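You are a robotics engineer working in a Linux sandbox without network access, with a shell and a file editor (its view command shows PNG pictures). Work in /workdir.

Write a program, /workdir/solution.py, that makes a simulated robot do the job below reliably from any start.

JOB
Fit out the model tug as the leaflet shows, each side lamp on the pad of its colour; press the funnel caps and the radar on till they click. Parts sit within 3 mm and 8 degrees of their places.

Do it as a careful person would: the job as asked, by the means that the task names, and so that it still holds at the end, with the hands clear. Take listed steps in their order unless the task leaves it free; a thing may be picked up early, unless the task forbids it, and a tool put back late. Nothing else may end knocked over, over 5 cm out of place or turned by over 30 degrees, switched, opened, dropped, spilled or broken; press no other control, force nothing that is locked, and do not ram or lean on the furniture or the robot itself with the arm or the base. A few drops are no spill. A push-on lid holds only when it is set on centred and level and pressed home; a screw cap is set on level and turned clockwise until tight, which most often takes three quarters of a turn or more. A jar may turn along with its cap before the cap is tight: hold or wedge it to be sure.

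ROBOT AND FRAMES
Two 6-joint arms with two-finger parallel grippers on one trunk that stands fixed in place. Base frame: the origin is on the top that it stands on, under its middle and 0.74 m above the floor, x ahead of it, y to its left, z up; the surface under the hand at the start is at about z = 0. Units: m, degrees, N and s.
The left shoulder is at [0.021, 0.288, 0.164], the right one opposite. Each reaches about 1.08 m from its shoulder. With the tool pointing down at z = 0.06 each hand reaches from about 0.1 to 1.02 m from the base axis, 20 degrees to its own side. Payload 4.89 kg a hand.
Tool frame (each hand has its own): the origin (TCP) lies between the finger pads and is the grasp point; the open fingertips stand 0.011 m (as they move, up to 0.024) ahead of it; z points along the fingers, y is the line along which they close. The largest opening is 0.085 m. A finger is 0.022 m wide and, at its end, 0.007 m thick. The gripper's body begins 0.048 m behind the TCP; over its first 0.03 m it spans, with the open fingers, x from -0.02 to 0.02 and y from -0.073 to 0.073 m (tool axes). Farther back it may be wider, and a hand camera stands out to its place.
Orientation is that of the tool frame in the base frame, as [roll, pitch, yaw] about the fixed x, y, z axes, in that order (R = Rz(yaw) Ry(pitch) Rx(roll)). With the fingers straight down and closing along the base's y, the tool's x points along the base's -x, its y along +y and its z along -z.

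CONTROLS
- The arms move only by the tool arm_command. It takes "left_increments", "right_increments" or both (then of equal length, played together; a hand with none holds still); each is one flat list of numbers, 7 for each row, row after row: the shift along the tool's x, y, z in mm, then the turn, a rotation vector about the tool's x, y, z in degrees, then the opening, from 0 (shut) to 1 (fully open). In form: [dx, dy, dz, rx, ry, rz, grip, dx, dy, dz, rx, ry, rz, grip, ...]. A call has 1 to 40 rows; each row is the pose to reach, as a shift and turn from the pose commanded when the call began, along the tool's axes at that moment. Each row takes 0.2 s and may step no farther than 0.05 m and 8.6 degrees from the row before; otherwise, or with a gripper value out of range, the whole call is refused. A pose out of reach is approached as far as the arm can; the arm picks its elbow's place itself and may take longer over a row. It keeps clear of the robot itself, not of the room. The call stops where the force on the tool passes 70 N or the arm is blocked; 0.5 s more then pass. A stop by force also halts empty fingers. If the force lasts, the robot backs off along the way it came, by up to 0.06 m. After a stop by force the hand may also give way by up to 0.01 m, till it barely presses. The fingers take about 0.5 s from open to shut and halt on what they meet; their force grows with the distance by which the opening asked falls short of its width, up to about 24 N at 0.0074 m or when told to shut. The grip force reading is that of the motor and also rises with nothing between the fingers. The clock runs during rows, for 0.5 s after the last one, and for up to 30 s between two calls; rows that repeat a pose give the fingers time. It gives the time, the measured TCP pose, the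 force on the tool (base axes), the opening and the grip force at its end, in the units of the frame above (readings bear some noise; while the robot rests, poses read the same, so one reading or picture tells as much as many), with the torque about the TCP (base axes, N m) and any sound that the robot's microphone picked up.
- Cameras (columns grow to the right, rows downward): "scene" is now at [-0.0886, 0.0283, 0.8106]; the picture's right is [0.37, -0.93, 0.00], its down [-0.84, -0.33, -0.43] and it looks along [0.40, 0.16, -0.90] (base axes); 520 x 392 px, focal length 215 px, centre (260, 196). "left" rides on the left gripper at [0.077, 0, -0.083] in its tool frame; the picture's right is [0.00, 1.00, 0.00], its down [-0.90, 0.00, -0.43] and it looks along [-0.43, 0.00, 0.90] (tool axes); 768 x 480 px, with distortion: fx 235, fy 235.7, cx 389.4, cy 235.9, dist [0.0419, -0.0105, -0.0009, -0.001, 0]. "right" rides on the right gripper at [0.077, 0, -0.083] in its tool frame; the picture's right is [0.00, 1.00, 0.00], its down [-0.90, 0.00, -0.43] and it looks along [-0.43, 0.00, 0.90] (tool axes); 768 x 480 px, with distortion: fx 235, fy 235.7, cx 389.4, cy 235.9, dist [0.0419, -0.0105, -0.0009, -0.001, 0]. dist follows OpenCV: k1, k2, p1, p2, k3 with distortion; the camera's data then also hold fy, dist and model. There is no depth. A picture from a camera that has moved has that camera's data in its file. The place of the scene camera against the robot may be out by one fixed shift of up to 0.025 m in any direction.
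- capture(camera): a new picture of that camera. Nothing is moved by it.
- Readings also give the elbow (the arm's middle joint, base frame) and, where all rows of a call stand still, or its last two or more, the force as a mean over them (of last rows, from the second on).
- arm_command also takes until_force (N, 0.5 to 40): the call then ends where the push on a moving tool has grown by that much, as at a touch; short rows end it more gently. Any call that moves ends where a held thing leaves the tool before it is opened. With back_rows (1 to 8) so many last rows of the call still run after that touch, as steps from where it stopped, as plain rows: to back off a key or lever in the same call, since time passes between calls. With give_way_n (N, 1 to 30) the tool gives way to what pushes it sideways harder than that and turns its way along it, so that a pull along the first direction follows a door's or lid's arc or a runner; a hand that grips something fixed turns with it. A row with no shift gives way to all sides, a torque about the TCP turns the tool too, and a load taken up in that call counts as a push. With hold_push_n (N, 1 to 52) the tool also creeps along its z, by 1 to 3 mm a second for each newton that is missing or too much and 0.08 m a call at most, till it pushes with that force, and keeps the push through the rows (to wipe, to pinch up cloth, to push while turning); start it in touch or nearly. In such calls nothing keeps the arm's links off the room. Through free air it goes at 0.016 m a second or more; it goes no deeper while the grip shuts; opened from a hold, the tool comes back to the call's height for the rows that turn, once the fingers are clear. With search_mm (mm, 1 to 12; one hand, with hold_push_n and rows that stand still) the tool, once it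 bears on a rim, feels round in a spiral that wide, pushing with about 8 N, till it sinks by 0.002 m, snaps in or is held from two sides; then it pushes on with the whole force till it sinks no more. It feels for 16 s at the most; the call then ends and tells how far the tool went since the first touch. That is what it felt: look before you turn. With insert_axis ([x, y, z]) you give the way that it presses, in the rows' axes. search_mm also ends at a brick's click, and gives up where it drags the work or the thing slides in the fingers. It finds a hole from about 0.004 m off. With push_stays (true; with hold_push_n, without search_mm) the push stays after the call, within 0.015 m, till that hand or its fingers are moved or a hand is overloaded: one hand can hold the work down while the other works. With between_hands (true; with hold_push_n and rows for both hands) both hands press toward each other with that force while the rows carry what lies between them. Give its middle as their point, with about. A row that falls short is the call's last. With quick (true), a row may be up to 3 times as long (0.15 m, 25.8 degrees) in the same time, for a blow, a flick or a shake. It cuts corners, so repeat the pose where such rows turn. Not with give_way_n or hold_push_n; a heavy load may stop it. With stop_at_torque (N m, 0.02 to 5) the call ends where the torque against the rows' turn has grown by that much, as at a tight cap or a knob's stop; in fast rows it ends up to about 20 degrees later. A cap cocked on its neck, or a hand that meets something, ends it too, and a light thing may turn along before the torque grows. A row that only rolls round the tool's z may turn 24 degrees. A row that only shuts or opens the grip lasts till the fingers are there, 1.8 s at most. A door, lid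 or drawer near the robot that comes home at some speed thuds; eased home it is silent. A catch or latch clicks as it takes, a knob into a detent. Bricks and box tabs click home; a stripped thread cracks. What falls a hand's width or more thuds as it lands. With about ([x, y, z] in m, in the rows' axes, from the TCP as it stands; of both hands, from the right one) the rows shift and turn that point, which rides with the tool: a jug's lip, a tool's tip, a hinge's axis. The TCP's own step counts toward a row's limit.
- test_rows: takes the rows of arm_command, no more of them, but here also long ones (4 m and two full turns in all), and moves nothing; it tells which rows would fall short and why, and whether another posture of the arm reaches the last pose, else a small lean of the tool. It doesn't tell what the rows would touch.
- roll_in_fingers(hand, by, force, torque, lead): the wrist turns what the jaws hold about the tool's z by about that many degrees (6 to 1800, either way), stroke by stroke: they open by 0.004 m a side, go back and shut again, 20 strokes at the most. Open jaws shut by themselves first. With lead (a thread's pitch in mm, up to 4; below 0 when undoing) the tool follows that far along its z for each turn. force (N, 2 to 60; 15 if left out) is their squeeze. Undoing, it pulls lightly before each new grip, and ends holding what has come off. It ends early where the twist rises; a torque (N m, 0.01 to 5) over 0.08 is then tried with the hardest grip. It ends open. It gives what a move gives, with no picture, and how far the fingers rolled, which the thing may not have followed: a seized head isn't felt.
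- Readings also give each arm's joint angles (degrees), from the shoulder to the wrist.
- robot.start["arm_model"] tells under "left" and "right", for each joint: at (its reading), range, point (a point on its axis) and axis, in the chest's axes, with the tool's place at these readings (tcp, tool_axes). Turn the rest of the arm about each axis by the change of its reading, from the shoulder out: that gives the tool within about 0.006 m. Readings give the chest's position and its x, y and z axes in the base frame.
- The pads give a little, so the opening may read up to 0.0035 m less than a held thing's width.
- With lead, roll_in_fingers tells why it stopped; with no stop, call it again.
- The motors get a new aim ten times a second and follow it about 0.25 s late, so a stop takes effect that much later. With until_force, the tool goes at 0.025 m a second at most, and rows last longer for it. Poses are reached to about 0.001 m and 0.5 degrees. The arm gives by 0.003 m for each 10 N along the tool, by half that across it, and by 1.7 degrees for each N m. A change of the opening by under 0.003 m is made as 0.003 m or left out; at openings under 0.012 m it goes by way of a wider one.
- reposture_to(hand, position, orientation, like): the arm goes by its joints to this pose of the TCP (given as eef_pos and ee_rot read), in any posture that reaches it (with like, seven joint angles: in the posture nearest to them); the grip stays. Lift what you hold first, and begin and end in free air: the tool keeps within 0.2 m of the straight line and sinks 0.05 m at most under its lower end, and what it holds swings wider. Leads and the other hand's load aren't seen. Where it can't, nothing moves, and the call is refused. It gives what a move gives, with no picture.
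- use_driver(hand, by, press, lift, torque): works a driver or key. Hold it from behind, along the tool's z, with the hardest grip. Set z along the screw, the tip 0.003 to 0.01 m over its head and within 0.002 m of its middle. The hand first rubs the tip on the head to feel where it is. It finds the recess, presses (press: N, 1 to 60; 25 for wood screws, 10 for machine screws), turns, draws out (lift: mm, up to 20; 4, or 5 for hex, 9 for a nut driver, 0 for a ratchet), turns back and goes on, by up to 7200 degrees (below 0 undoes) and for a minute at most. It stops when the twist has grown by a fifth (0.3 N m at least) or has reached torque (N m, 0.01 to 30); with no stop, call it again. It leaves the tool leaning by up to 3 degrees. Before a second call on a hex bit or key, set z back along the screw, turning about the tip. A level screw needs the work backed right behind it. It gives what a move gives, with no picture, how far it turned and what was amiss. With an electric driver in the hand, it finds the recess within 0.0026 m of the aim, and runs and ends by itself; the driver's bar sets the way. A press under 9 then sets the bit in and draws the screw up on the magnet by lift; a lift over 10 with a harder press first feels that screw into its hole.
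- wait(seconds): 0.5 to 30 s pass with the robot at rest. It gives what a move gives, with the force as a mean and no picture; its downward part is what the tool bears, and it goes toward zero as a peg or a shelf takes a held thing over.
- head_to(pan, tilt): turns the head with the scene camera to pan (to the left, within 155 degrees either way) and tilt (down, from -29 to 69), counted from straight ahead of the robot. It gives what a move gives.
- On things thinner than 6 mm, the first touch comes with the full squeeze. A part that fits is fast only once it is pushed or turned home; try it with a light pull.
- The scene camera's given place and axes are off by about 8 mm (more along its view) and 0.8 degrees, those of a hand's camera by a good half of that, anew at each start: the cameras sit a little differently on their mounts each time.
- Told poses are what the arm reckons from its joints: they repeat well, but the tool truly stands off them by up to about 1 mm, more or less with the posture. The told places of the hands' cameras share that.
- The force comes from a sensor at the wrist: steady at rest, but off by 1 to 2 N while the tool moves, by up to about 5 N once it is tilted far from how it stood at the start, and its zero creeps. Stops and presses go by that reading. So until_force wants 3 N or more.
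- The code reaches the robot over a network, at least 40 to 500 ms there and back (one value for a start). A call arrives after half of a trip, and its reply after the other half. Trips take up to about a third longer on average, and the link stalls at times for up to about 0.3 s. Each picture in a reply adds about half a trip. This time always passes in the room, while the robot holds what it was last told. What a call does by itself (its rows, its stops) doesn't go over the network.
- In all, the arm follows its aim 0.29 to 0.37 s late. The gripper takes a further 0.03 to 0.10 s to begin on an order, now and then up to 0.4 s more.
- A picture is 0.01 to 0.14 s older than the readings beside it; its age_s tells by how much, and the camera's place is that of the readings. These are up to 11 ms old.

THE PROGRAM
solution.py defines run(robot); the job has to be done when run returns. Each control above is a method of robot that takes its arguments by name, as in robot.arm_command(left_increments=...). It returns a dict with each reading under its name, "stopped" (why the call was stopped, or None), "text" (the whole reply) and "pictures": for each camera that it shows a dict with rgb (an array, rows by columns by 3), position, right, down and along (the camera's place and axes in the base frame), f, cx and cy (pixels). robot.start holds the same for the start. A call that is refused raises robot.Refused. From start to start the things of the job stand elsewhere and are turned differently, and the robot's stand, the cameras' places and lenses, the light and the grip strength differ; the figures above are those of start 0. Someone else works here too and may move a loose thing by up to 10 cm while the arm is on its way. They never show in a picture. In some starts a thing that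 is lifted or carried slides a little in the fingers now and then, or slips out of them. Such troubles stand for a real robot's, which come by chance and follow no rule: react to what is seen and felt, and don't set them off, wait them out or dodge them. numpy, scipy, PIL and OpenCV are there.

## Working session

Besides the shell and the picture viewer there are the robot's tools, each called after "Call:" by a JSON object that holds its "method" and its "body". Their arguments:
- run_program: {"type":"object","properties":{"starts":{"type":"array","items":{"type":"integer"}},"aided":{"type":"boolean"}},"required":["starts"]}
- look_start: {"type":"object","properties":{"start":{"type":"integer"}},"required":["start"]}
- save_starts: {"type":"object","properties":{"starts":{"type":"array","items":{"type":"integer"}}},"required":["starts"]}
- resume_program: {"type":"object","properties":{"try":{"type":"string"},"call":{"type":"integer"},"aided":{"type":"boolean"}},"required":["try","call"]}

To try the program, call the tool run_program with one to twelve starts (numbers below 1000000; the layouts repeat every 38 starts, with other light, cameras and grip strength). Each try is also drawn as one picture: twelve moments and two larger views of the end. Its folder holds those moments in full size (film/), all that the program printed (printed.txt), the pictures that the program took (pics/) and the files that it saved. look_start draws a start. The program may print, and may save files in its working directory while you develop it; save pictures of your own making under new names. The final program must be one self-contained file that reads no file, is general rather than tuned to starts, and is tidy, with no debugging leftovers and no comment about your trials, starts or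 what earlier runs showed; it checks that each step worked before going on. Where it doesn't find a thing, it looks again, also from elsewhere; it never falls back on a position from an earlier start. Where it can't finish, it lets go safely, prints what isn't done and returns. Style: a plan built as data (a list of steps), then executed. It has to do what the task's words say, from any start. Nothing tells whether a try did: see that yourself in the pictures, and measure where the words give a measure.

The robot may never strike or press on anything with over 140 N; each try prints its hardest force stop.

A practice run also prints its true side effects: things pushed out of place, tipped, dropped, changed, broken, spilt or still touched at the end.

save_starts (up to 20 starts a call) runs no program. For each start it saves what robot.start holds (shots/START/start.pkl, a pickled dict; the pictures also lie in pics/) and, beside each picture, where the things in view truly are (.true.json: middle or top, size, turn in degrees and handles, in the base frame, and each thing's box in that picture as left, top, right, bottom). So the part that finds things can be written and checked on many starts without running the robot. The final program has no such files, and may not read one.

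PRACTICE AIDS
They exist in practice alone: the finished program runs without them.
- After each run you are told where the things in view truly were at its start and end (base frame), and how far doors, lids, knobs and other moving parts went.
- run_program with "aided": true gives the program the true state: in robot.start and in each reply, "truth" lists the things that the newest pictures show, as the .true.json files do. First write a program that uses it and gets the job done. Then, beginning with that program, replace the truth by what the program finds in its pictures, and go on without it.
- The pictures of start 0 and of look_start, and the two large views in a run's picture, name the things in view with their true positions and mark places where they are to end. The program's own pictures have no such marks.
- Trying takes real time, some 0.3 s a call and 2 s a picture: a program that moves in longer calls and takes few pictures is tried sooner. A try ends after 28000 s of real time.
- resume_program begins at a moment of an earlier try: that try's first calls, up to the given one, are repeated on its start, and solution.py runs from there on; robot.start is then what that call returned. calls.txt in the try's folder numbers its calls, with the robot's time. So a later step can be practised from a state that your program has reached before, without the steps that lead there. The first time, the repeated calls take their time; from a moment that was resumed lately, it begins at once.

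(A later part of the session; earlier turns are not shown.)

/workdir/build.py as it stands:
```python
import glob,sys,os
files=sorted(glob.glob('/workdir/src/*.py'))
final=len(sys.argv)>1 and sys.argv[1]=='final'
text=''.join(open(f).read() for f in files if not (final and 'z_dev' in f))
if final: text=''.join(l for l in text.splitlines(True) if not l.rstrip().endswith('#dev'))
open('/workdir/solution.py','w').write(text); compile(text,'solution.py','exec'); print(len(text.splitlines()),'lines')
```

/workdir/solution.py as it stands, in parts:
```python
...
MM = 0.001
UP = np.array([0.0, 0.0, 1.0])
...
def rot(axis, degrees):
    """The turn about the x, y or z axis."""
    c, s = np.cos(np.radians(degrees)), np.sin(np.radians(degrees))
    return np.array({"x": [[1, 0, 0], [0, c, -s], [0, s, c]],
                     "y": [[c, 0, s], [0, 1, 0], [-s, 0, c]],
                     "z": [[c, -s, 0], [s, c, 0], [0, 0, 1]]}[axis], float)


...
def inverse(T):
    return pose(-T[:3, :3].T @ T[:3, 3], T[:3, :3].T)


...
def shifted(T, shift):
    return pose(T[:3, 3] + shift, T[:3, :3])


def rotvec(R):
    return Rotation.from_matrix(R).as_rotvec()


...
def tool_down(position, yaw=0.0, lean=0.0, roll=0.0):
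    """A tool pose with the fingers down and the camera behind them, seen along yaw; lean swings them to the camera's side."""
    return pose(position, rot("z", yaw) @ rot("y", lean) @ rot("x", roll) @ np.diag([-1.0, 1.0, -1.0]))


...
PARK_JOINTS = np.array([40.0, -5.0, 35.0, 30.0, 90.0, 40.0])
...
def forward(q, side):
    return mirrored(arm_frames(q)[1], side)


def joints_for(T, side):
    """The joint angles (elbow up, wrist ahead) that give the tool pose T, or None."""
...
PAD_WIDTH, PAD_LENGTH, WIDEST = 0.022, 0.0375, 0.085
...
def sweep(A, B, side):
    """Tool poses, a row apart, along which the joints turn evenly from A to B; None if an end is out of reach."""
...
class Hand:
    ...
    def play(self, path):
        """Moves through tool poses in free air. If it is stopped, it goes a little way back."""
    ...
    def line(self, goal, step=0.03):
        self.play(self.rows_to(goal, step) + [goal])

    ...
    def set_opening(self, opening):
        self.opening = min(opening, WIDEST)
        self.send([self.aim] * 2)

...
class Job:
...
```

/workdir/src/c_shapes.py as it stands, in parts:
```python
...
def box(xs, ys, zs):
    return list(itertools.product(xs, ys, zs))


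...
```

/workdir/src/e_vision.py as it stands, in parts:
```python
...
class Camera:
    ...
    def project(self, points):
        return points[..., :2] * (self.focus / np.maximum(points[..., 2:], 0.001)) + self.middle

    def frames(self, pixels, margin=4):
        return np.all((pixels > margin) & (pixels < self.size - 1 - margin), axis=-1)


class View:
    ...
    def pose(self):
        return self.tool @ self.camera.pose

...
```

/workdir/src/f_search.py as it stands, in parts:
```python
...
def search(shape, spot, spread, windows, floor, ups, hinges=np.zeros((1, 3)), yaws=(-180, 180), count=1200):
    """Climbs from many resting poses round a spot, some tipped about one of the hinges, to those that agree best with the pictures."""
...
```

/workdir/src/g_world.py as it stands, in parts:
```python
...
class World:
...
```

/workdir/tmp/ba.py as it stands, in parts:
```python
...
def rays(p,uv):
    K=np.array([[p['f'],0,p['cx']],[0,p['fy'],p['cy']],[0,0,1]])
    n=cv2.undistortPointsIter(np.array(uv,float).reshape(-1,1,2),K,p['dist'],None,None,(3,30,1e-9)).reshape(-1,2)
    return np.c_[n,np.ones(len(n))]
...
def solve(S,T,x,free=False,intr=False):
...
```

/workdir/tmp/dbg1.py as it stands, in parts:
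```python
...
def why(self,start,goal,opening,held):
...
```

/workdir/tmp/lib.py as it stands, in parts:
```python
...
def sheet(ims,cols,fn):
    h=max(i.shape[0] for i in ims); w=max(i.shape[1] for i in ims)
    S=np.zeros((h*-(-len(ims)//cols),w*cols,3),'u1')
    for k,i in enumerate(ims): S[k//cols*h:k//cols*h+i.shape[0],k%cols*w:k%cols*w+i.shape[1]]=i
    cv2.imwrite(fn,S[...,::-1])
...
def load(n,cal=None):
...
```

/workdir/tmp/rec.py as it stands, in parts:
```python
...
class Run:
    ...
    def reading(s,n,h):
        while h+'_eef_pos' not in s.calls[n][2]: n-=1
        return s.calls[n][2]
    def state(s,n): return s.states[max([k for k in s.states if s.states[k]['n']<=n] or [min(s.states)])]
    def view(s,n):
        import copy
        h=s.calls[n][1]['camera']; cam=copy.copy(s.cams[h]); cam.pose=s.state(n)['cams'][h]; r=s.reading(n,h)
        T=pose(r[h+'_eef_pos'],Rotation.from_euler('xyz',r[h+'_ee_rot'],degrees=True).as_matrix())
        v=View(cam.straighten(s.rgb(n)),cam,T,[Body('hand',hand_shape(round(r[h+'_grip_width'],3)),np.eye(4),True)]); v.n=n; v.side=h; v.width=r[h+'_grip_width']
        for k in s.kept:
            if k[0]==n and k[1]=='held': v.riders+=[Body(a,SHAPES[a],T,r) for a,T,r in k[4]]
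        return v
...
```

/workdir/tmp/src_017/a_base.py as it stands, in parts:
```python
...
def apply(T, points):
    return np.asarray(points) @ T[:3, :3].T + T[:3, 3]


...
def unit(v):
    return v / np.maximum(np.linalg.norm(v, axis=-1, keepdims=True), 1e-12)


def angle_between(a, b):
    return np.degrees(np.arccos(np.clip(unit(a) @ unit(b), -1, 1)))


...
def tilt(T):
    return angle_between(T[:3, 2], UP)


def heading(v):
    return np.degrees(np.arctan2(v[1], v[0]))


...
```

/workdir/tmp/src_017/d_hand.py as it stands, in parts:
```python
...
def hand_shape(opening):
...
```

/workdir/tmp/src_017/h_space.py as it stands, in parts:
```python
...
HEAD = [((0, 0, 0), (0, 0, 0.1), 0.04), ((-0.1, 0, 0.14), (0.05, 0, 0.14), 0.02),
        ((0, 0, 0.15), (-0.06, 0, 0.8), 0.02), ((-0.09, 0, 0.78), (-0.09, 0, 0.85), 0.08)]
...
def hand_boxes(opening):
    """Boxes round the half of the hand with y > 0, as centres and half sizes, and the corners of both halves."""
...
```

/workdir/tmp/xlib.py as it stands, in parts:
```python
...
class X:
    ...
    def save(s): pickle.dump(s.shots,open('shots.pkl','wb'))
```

View /workdir/tmp/o.png

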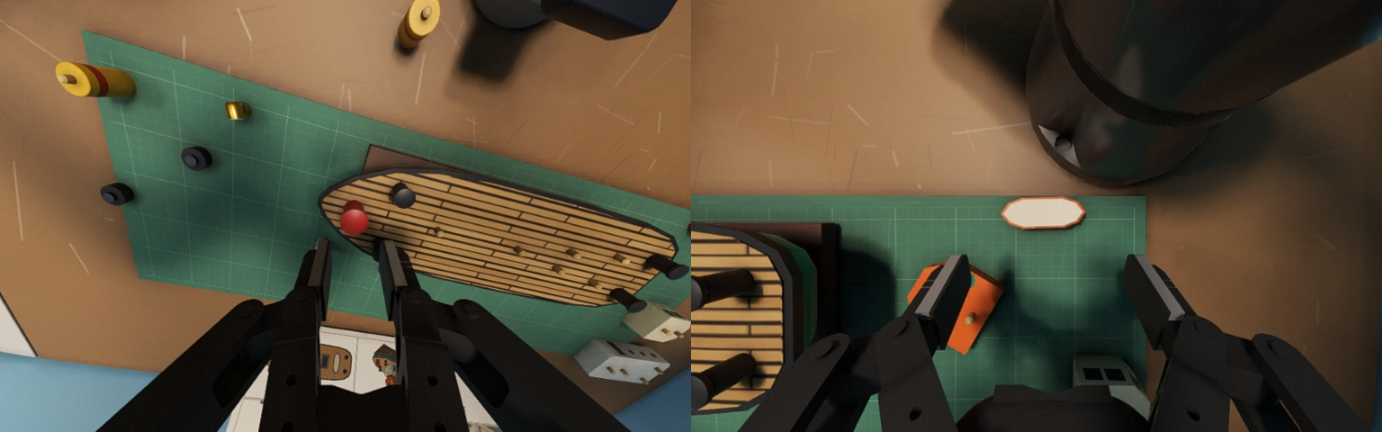

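```bash
cd /workdir && export OMP_NUM_THREADS=1 && python3 build.py && cat >> solution.py <<'E'

def run(robot):
    import pickle
    job = Job(robot)
    for hand in job.hands.values():
        hand.line(shifted(hand.aim, UP * (0.45 - hand.aim[2, 3])))
        hand.play(sweep(hand.aim, forward(PARK_JOINTS, hand.side), hand.side))
    rng = np.random.default_rng(1); out = []
    for name, target in (("left", "base"), ("left", "head"), ("right", "base")):
        hand = job.hands[name]
        stage = tool_down((0.40, 0.2 if target == "base" else 0.05, 0.32))
        hand.play(sweep(hand.aim, stage, hand.side))
        for opening in (0.03, 0.045, 0.076):
            hand.set_opening(opening); count = 0
            while count < 45:
                centre = np.array([0.06, 0.42, 0]) if target == "base" else np.zeros(3)
                azimuth = rng.uniform(-80, 30) if target == "base" else rng.uniform(-70, 70)
                d = rot("z", azimuth)[:, 0]
                yaw, lean = rng.uniform(-180, 180), rng.choice([0, 0, 12, -12, 25, -25, 40])
                T = tool_down(centre + 0.26 * d + UP * rng.choice([0.025, 0.035]), yaw, lean)
                if (T[:3, 2] @ d) > 0.15: continue
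                up = shifted(T, UP * 0.2); qa, qb = joints_for(stage, hand.side), joints_for(up, hand.side)
                if qb is None or joints_for(T, hand.side) is None or joints_for(shifted(T, -0.13 * d), hand.side) is None: continue
                poses = [forward(qa + (qb - qa) * t, hand.side) for t in (0.25, 0.5, 0.75, 1)] + [T] + [shifted(T, -d * (0.04 + 0.0045 * k)) for k in range(35)]
                rows = [[*D[:3, 3] / MM, *np.degrees(rotvec(D[:3, :3])), opening / WIDEST] for D in inverse(hand.aim) @ poses]
                try: r = robot.test_rows(**{f"{name}_increments": np.ravel(rows).tolist()})
                except robot.Refused as e: r = {"text": "REFUSED " + str(e)}
                out.append((name, target, opening, poses, r["text"])); count += 1
        hand.play(sweep(hand.aim, forward(PARK_JOINTS, hand.side), hand.side))
    pickle.dump(out, open("probe.pkl", "wb"))
    for o in out[:3] + out[140:142]: print(o[:3], o[4][:700])
E
```

```text
1997 lines
```

Call:
{"method": "run_program", "body": {"starts": [11]}}

```text
start 11: the program ran to its end; ended at 107 s after 424 calls; force stops 0; side effects: none; picture: runs/019_start11/film.png
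truly, at the start (base frame, m): tug hull middle [0.215, 0.055, 0.046], turned -90.0 degrees; deckhouse middle [0.4, 0.437, 0.027], turned -88.0 degrees; wheelhouse middle [0.302, 0.408, 0.027], turned 89.0 degrees; funnel middle [0.072, -0.072, 0.024], turned 44.0 degrees; wheelhouse roof middle [0.229, 0.285, 0.019], turned -121.0 degrees; mast middle [0.301, -0.101, 0.039], turned -52.0 degrees; searchlight middle [0.17, -0.205, 0.021], turned 18.0 degrees; red side lamp middle [0.362, 0.055, 0.018], turned -112.0 degrees; green side lamp middle [0.437, -0.105, 0.01], turned 178.0 degrees; towing winch middle [0.409, 0.163, 0.024], turned 137.0 degrees; work boat middle [0.159, 0.358, 0.017], turned 2.0 degrees; capstan middle [0.36, -0.348, 0.01], turned 155.0 degrees; bollard middle [0.455, -0.204, 0.01], turned 176.0 degrees; bollard middle [0.327, -0.192, 0.018], turned 83.0 degrees; bollard middle [0.345, -0.117, 0.018], turned 138.0 degrees; bollard middle [0.346, 0.132, 0.018], turned -66.0 degrees
truly, at the end (base frame, m): tug hull middle [0.215, 0.055, 0.046], turned -90.0 degrees; deckhouse middle [0.4, 0.437, 0.027], turned -88.0 degrees; wheelhouse middle [0.302, 0.408, 0.027], turned 89.0 degrees; funnel middle [0.072, -0.072, 0.024], turned 44.0 degrees; funnel middle [0.178, -0.309, 0.032], turned 129.0 degrees; wheelhouse roof middle [0.229, 0.285, 0.019], turned -121.0 degrees; mast middle [0.301, -0.101, 0.039], turned -52.0 degrees; searchlight middle [0.17, -0.205, 0.021], turned 18.0 degrees; red side lamp middle [0.362, 0.055, 0.018], turned -112.0 degrees; green side lamp middle [0.437, -0.105, 0.01], turned 178.0 degrees; towing winch middle [0.409, 0.163, 0.024], turned 137.0 degrees; work boat middle [0.159, 0.358, 0.017], turned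 2.0 degrees; capstan middle [0.36, -0.348, 0.01], turned 155.0 degrees; bollard middle [0.455, -0.204, 0.01], turned 176.0 degrees; bollard middle [0.327, -0.192, 0.018], turned 83.0 degrees; bollard middle [0.345, -0.117, 0.018], turned 138.0 degrees
('left', 'base', 0.03) left hand would fall short: row 27, 28, 29, 30, 31, 32, 33, 34, 35, 36, 37, 38, 39, 40 (row 27: the arm would meet the robot's body; short by 0.003 m and 0.0 degrees; no clear posture reaches the last pose from here)
('left', 'base', 0.03) left hand would fall short: row 27, 28, 29, 30, 31, 32, 33, 34, 35, 36, 37, 38, 39, 40 (row 27: the arm would meet the robot's body; short by 0.003 m and 0.0 degrees; no clear posture reaches the last pose from here)
('left', 'base', 0.03) left hand would fall short: row 4, 5, 6, 7, 8, 9, 10, 11, 12, 13, 14, 15, 16, 17, 18, 19, 20, 21, 22, 23, 24, 25, 26, 27, 28, 29, 30, 31, 32, 33, 34, 35, 36, 37, 38, 39, 40 (row 4: joint 6 at its end (1 is at the shoulder); short by 0.006 m and 18.0 degrees; no clear posture reaches the last pose from here)
('left', 'head', 0.03) left hand would fall short: row 39, 40 (row 39: the arm would meet the robot's body; short by 0.006 m and 0.0 degrees; no clear posture reaches the last pose from here)
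('left', 'head', 0.03) left hand would fall short: row 38, 39, 40 (row 38: the arm would meet the robot's body; short by 0.003 m and 0.0 degrees; no clear posture reaches the last pose from here)
```

```bash
cd /workdir && export OMP_NUM_THREADS=1 && python3 build.py && cat > tmp/probe.py <<'E'
exec(open('tmp/lib.py').read())
import re
out=pickle.load(open('runs/019_start11/probe.pkl','rb'))
data=[]; from collections import Counter; why=Counter()
for name,target,op,poses,text in out:
    m=re.search(r"\(row (\d+): ([^;]*); short by ([\d.]+) m and ([\d.]+)",text)
    if not m: why[target,text[:40]]+=1; continue
    k=int(m[1])-1; why[target,m[2][:40],k>5]+=1
    if k<=5 or 'body' not in m[2] and 'other' not in m[2]: continue
    d=unit(poses[k-1][:3,3]-poses[k][:3,3]); T=shifted(poses[k],d*min(float(m[3]),.0045))
    data.append((name,target,op,T))
if __name__=='__main__':
  print(why)
  from scipy.optimize import least_squares
  W=World(); 
  for target in('base','head'):
    rows=[]
    for name,t,op,T in data:
        if t!=target: continue
        H=hand_shape(op); L=np.r_[H.cloud,box((.036,.108),(-.018,.018),(-.134,-.078))]; P=apply(T,L)
        c=np.array([.06,.42,0]) if t=='base' else np.zeros(3)
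        r=np.hypot(*(P-c)[:,:2].T); z=P[:,2]
        rows.append((name,op,[round(1000*r[(z>a)&(z<=b)].min(initial=.999)) for a,b in((0,.04),(.04,.07),(.07,.1),(.1,.13),(.13,.16),(.16,.2),(.2,.3))],round(heading(T[:3,3]-c))))
    A=np.array([r[2] for r in rows]); print(target,len(A)); print('min',A.min(0),'p5',np.percentile(A,5,axis=0),'p25',np.percentile(A,25,axis=0),'med',np.median(A,axis=0))
    for r in rows[::9]: print(r)
E
python3 tmp/probe.py
```

```text
1997 lines
Counter({('base', "the arm would meet the robot's body", True): 196, ('head', "the arm would meet the robot's body", True): 104, ('base', 'the arm would meet the other arm', True): 47, ('base', 'joint 6 at its end (1 is at the shoulder', False): 26, ('head', 'joint 6 at its end (1 is at the shoulder', False): 12, ('head', 'every row is in reach'): 11, ('head', 'the arm would meet the other arm', False): 7, ('head', "the arm would meet the robot's body", False): 1, ('base', 'the arm would meet the other arm', False): 1})
base 243
min [77 86 78 66 58 66 81] p5 [89.  92.  89.  72.1 67.1 80.  93.1] p25 [ 98.5 100.  101.  100.   85.  100.5 149.5] med [109. 109. 119. 128. 117. 115. 999.]
('left', 0.03, [108, 115, 122, 134, 135, 145, 999], -77)
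('left', 0.03, [115, 123, 129, 133, 68, 152, 92], -46)
('left', 0.03, [83, 98, 117, 126, 71, 107, 999], -63)
('left', 0.03, [95, 96, 99, 113, 139, 98, 116], -71)
('left', 0.03, [90, 103, 117, 134, 147, 79, 115], 29)
('left', 0.045, [132, 133, 138, 153, 181, 138, 158], -71)
('left', 0.045, [93, 97, 108, 127, 146, 95, 119], -5)
('left', 0.045, [119, 126, 136, 135, 71, 94, 999], -11)
('left', 0.045, [119, 126, 136, 135, 71, 94, 999], -4)
('left', 0.045, [103, 116, 135, 146, 97, 129, 999], -54)
('left', 0.076, [120, 127, 131, 133, 68, 153, 91], 29)
('left', 0.076, [101, 106, 118, 147, 160, 103, 131], -53)
('left', 0.076, [141, 147, 153, 166, 114, 131, 999], -69)
('left', 0.076, [101, 107, 120, 146, 160, 98, 128], -27)
('left', 0.076, [131, 138, 145, 148, 85, 108, 999], -17)
('right', 0.03, [111, 102, 99, 99, 119, 124, 999], -33)
('right', 0.03, [115, 100, 87, 86, 114, 115, 999], -3)
('right', 0.03, [95, 101, 108, 120, 125, 136, 999], -65)
('right', 0.03, [159, 158, 152, 70, 70, 141, 999], -49)
('right', 0.045, [143, 134, 135, 70, 70, 128, 999], -52)
('right', 0.045, [124, 115, 108, 97, 97, 97, 999], -25)
('right', 0.045, [115, 106, 101, 101, 132, 135, 999], -77)
('right', 0.045, [157, 148, 149, 69, 138, 69, 999], -29)
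('right', 0.076, [124, 115, 111, 102, 102, 102, 999], -62)
('right', 0.076, [105, 100, 100, 106, 123, 128, 999], -43)
('right', 0.076, [153, 144, 145, 72, 138, 72, 999], -44)
('right', 0.076, [89, 97, 101, 105, 106, 121, 999], -69)
head 104
min [45 34 28 11 13  1 31] p5 [47.   36.   29.15 27.   34.15 32.15 69.05] p25 [ 49.    41.    35.    34.75  49.5   47.75 999.  ] med [ 51.   45.   43.5  42.   59.5  61.  999. ]
('left', 0.03, [50, 45, 46, 61, 86, 65, 68], -49)
('left', 0.03, [55, 49, 49, 79, 78, 77, 999], -28)
('left', 0.03, [48, 36, 32, 31, 43, 43, 999], -29)
('left', 0.03, [59, 45, 34, 42, 61, 61, 999], 12)
('left', 0.045, [51, 48, 51, 62, 73, 67, 999], 52)
('left', 0.045, [50, 53, 57, 69, 51, 90, 50], 16)
('left', 0.045, [54, 49, 49, 57, 83, 78, 999], 10)
('left', 0.045, [50, 44, 45, 58, 89, 76, 75], -42)
('left', 0.076, [51, 53, 63, 87, 79, 88, 999], -40)
('left', 0.076, [51, 50, 56, 54, 67, 49, 999], -12)
('left', 0.076, [54, 46, 46, 41, 43, 41, 999], -40)
('left', 0.076, [50, 51, 60, 83, 80, 87, 999], 27)
```

```bash
cd /workdir && export OMP_NUM_THREADS=1 && cat > tmp/t.py <<'E'
__name__='x'
exec(open('tmp/probe.py').read())
img=np.full((2*330,3*460,3),255,np.uint8)
for col,(nm,target) in enumerate((('left','base'),('right','base'),('left','head'))):
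    for name,t,op,T in data:
        if t!=target or name!=nm: continue
        H=hand_shape(op); P=apply(T,np.r_[H.cloud,H.corners]); c=np.array([.06,.42,0]) if t=='base' else np.zeros(3)
        r=np.hypot(*(P-c)[:,:2].T); z=P[:,2]
        pts=[(r[(z>a)&(z<=a+.006)].min(),a+.003) for a in np.arange(0,.2,.006) if ((z>a)&(z<=a+.006)).any()]
        cv2.polylines(img,[np.int32([(col*460+r*2500,650-z*2500) for r,z in pts])],False,{.03:(255,0,0),.045:(0,150,0),.076:(0,0,255)}[op],1)
        C=apply(T,(.077,0,-.095)); 
        if np.hypot(*(C-c)[:2])<.18: cv2.circle(img,(int(col*460+np.hypot(*(C-c)[:2])*2500),int(650-C[2]*2500)),4,(0,0,0),-1)
    for x in range(0,181,20): cv2.line(img,(col*460+int(x*2.5),0),(col*460+int(x*2.5),660),(200,200,200)); cv2.putText(img,str(x),(col*460+int(x*2.5),12),0,.4,(0,0,0))
for z in range(0,250,20): cv2.putText(img,str(z),(0,650-int(z*2.5)),0,.4,(0,0,0))
Image.fromarray(img).save('tmp/o.png')
E
sed -i '1a from PIL import Image' tmp/t.py; python3 tmp/t.py
```

```text
(no output)
```

View /workdir/tmp/o.png

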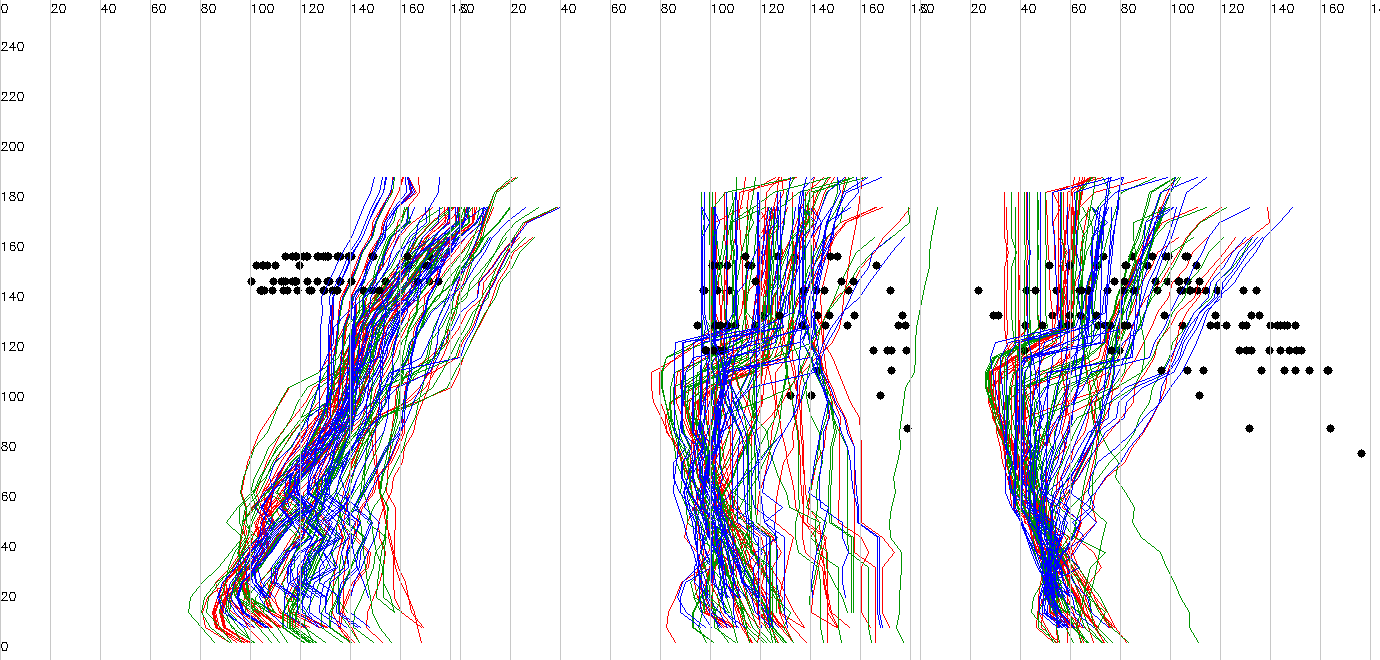

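```bash
cd /workdir && export OMP_NUM_THREADS=1 && cat > tmp/t.py <<'E'
exec(open('tmp/rec.py').read())
R=Run('018_start12'); offers=[]
for n,c in enumerate(R.calls[:330]):
    if c[0]!='capture': continue
    h=c[1]['camera']; r=R.reading(n,h); T=pose(r[h+'_eef_pos'],Rotation.from_euler('xyz',r[h+'_ee_rot'],degrees=True).as_matrix())@R.state(n)['cams'][h]
    p=apply(inverse(T),np.array([0,0,.12])); uv=R.cams[h].project(p)
    if p[2]>.05 and R.cams[h].frames(uv,50): offers.append((np.linalg.norm(p),n,uv,T[:3,3]))
offers.sort(key=lambda o:o[0]); ch=[]
for o in offers:
    if all(angle_between(o[3]-(0,0,.12),c[3]-(0,0,.12))>25 for c in ch): ch.append(o)
ims=[]
for d,n,uv,pos in ch[:6]:
    v=R.view(n); im=np.uint8(255*np.clip(v.image/16/200,0,1)**.6).copy()
    for a,b,r in HEAD[:3]:
        P=v.camera.project(apply(inverse(v.pose),np.linspace(a,b,20))); cv2.polylines(im,[np.int32(P)],False,(255,255,0),1)
    for z,r in((0,.04),(.1,.04)):
        P=v.camera.project(apply(inverse(v.pose),np.array([(r*np.cos(a),r*np.sin(a),z) for a in np.linspace(0,6.3,30)]))); cv2.polylines(im,[np.int32(P)],False,(255,0,0),1)
    x,y=np.clip(uv-(130,110),0,(768-260,480-220)).astype(int); ims.append(cv2.resize(im[y:y+220,x:x+260],None,fx=2,fy=2)); print(n,pos.round(2))
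sheet(ims,3,'tmp/o.png')
E
python3 tmp/t.py
```

```text
232 [0.21 0.16 0.21]
5 [ 0.09 -0.15  0.76]
7 [0.09 0.15 0.76]
```

View /workdir/tmp/o.png

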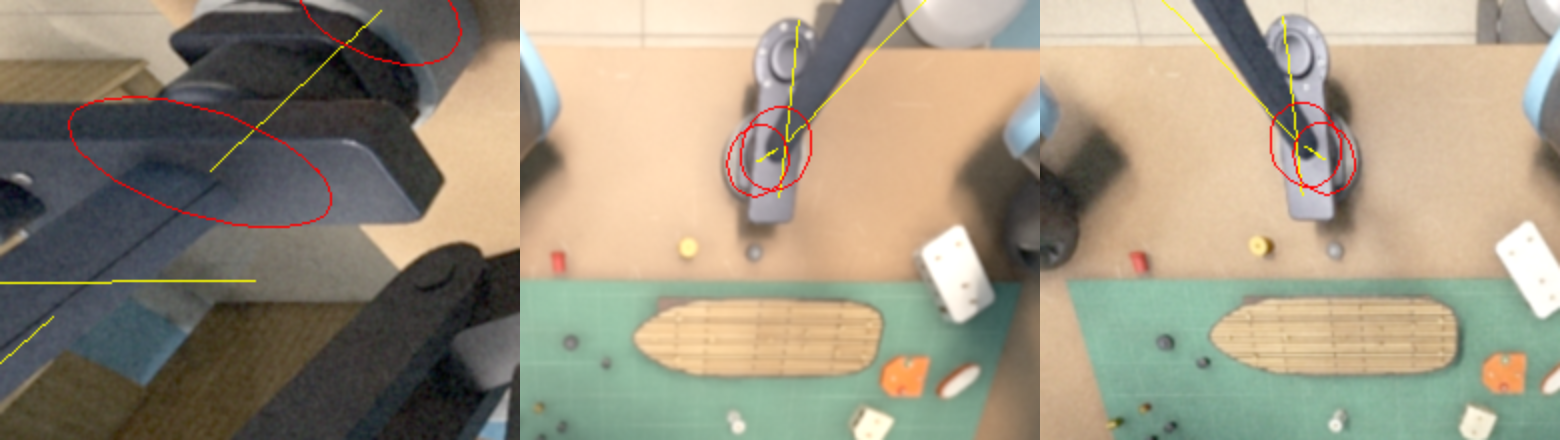

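```bash
cd /workdir && export OMP_NUM_THREADS=1 && cat >> tmp/t.py <<'E'
V={}
for k,(d,n,uv,pos) in enumerate(ch[:3]):
    x,y=np.clip(uv-(130,110),0,(768-260,480-220)).astype(int); V[k]=(R.view(n),np.array([x,y]))
def tri(obs):
    A=0;b=0;rays=[]
    for k,(u,w) in obs.items():
        v,o=V[k]; px=o+(np.array([u-520*k,w])+.5)/2-.5; d=unit(v.pose[:3,:3]@np.r_[(px-v.camera.middle)/v.camera.focus,1]); M=np.eye(3)-np.outer(d,d); A=A+M; b=b+M@v.pose[:3,3]; rays.append((M,v.pose[:3,3]))
    p=np.linalg.solve(A,b); return (p*1000).round(),[round(np.linalg.norm(M@(p-c))*1000,1) for M,c in rays]
print(tri({1:(793,221),2:(1334,219),0:(348,141)}),tri({1:(750,221),2:(1290,219),0:(420,220)}),tri({1:(793,221),2:(1334,219)}),tri({1:(750,221),2:(1290,219)}))
print('post foot',tri({1:(778,153),2:(1308,153)}),'knob',tri({1:(790,52),2:(1297,50)}))
ims=[]
for k in V:
    v,o=V[k]; im=np.uint8(255*np.clip(v.image/16/200,0,1)**.6).copy()
    def seg(a,b,c): cv2.polylines(im,[np.int32(v.camera.project(apply(inverse(v.pose),np.linspace(a,b,20))))],False,c,1)
    C=np.array(box((-.12,.07),(-.02,.02),(.085,.1)))
    for i,j in itertools.combinations(range(8),2):
        if (C[i]!=C[j]).sum()==1: seg(C[i],C[j],(255,255,0))
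    seg((0,0,.1),(0,0,.8),(0,255,0)); seg((0,0,.1),(-.06,0,.8),(255,0,0))
    ims.append(im if k==0 else cv2.resize(im[:240,192:576],None,fx=2,fy=2))
sheet(ims[:2],2,'tmp/o.png')
E
python3 tmp/t.py
```

```text
232 [0.21 0.16 0.21]
5 [ 0.09 -0.15  0.76]
7 [0.09 0.15 0.76]
(array([ 72.,  27., 108.]), [np.float64(0.6), np.float64(1.1), np.float64(1.4)]) (array([ 72., -25., 106.]), [np.float64(0.5), np.float64(1.5), np.float64(1.2)]) (array([ 72.,  26., 108.]), [np.float64(0.5), np.float64(0.5)]) (array([ 72., -25., 110.]), [np.float64(0.3), np.float64(0.3)])
post foot (array([  4.,   1., 101.]), [np.float64(1.4), np.float64(1.4)]) knob (array([-86.,   2., 106.]), [np.float64(0.6), np.float64(0.6)])
```

View /workdir/tmp/o.png

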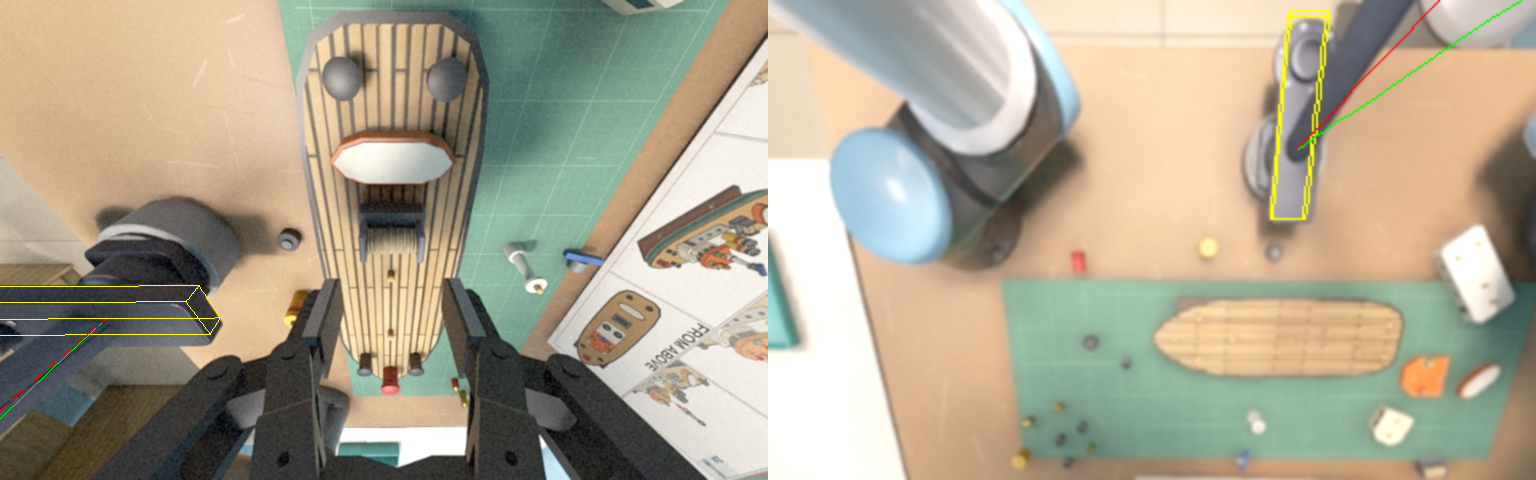

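```bash
cd /workdir && export OMP_NUM_THREADS=1 && cat > tmp/t.py <<'E'
__name__='x'
exec(open('tmp/probe.py').read())
from PIL import Image
# where does the base axis lie in the tool frame at the limit?  plot the column's axis at several tool heights
img=np.full((900,1500,3),255,np.uint8)
for col,op in enumerate((.03,.045,.076)):
  for row,nm in enumerate(('right','left')):
    o=np.array([250+500*col,225+450*row])
    for name,t,p,T in data:
        if t!='base' or name!=nm or p!=op: continue
        lean=round(180-tilt(T)); 
        if nm=='right' and lean>0: continue
        c=apply(inverse(T),np.array([.06,.42,T[2,3]])); 
        cv2.circle(img,tuple((o+c[:2]*1200).astype(int)),4,{0:(0,0,0),12:(0,0,255),25:(0,160,0),40:(255,0,0)}[lean],-1 if T[2,3]<.03 else 1)
    for r in(.1,.12,.14,.16): cv2.circle(img,tuple(o),int(r*1200),(200,200,200))
    C,Hh,_=hand_boxes(op)
    for c,h in zip(C,Hh):
        for s in(1,-1): cv2.rectangle(img,tuple((o+(c-h)[:2]*(1,s)*1200).astype(int)),tuple((o+(c+h)[:2]*(1,s)*1200).astype(int)),(255,150,0))
Image.fromarray(img).save('tmp/o.png')
E
python3 tmp/t.py
```

```text
(no output)
```

View /workdir/tmp/o.png

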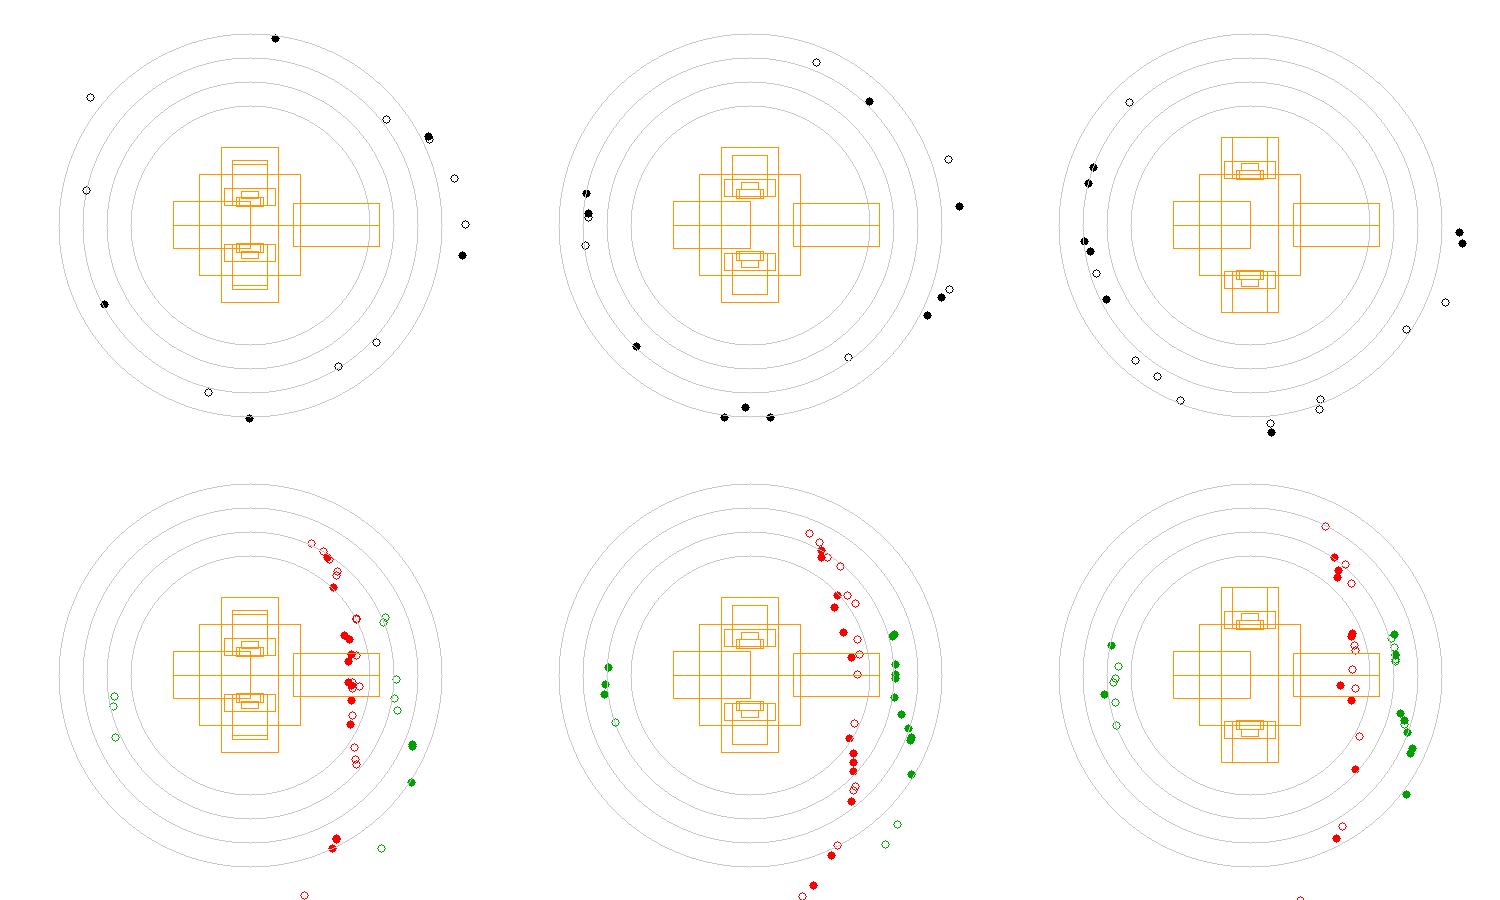

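```bash
cd /workdir && export OMP_NUM_THREADS=1 && cat > tmp/t.py <<'E'
__name__='x'
exec(open('tmp/probe.py').read())
real=[]
for d in sorted(glob.glob('runs/018_*')):
    calls=pickle.load(open(d+'/record.pkl','rb'))[0]
    for n,c in enumerate(calls):
        r=c[2]
        if c[0]=='arm_command' and isinstance(r,dict) and 'out of reach' in r['text']:
            h=[k for k in c[1] if 'incr' in k][0].split('_')[0]
            T=pose(r[h+'_eef_pos'],Rotation.from_euler('xyz',r[h+'_ee_rot'],degrees=True).as_matrix())
            if np.hypot(T[0,3]-.06,abs(T[1,3])-.42)<.2: real.append((h,'real',r[h+'_grip_width'],T))
def rad(P): return np.hypot(P[:,0]-.06,np.abs(P[:,1])-.42)
rows=[]
for name,t,op,T in data+real:
    if t=='head': continue
    out=[]
    for o in(op,.085):
        H=hand_shape(round(o,3)); L=np.r_[H.cloud,H.corners]; P=apply(T,L); r=rad(P)
        out+=[r[L[:,2]>-.03].min(),r[(L[:,2]<=-.03)&(L[:,2]>-.095)].min()]
    out+=[r[L[:,2]<=-.095].min(),rad(apply(T,[(.077,0,-.09)]))[0]]
    rows.append((t,name,op,np.array(out)*1000))
for t,lo,hi in(('base',0,.035),('base',.04,.05),('base',.07,.09),('real',0,.06),('real',.06,.09)):
    A=np.array([r[3] for r in rows if r[0]==t and lo<r[2]<hi]); A=A[(A[:,4]>106)&(A[:,5]>112)]
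    print(t,lo,len(A),'actual',np.percentile(A[:,:2].min(1),[0,10,30,50,70,90]).round(),'open',np.percentile(A[:,2:4].min(1),[0,10,30,50,70,90]).round())
for r in rows:
    if r[0]=='real': print(r[1][0],round(r[2]*1000),r[3].round(),end='; ')
E
python3 tmp/t.py
```

```text
base 0 49 actual [ 77.  89.  93.  97. 107. 137.] open [ 69.  79.  85.  95. 111. 132.]
base 0.04 57 actual [ 80.  89.  93.  98. 113. 138.] open [ 75.  82.  87. 100. 111. 133.]
base 0.07 55 actual [ 85.  89.  95.  99. 110. 130.] open [ 81.  88.  92.  98. 112. 132.]
real 0 20 actual [ 89.  89.  91.  94. 103. 105.] open [ 88.  89.  90.  91.  95. 102.]
real 0.06 3 actual [88. 89. 90. 91. 93. 94.] open [88. 89. 90. 91. 92. 93.]
r 76 [ 99.  95.  96.  93. 138. 135.]; l 85 [ 88.  89.  88.  89. 144. 138.]; r 42 [102. 116.  96. 111. 157. 139.]; r 85 [ 91.  99.  91.  99. 123. 220.]; l 42 [103. 116.  96. 111. 156. 138.]; r 44 [ 96. 109.  94. 103. 142. 229.]; r 43 [ 89. 111.  90. 106. 144. 117.]; l 43 [105. 127. 106. 122. 158. 130.]; r 44 [ 95. 104.  92.  98. 131. 117.]; r 44 [ 90. 111.  90. 106. 144. 117.]; r 44 [ 90. 111.  90. 106. 144. 117.]; r 44 [ 91. 110.  88. 105. 157. 148.]; r 43 [ 89. 111.  89. 106. 143. 116.]; r 43 [ 89. 111.  89. 106. 143. 116.]; r 43 [ 89. 111.  89. 106. 143. 116.]; l 44 [106. 128. 107. 124. 160. 132.]; r 48 [ 95. 104.  98. 103. 116. 218.]; l 43 [105. 122. 102. 117. 157. 134.]; r 45 [ 94. 102.  91.  97. 130. 117.]; r 45 [ 93. 102.  91.  97. 130. 116.]; r 45 [ 94. 103.  91.  97. 131. 222.]; r 24 [104. 109.  93. 101. 132. 226.]; r 24 [104. 111.  93. 103. 139. 115.]; 
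```

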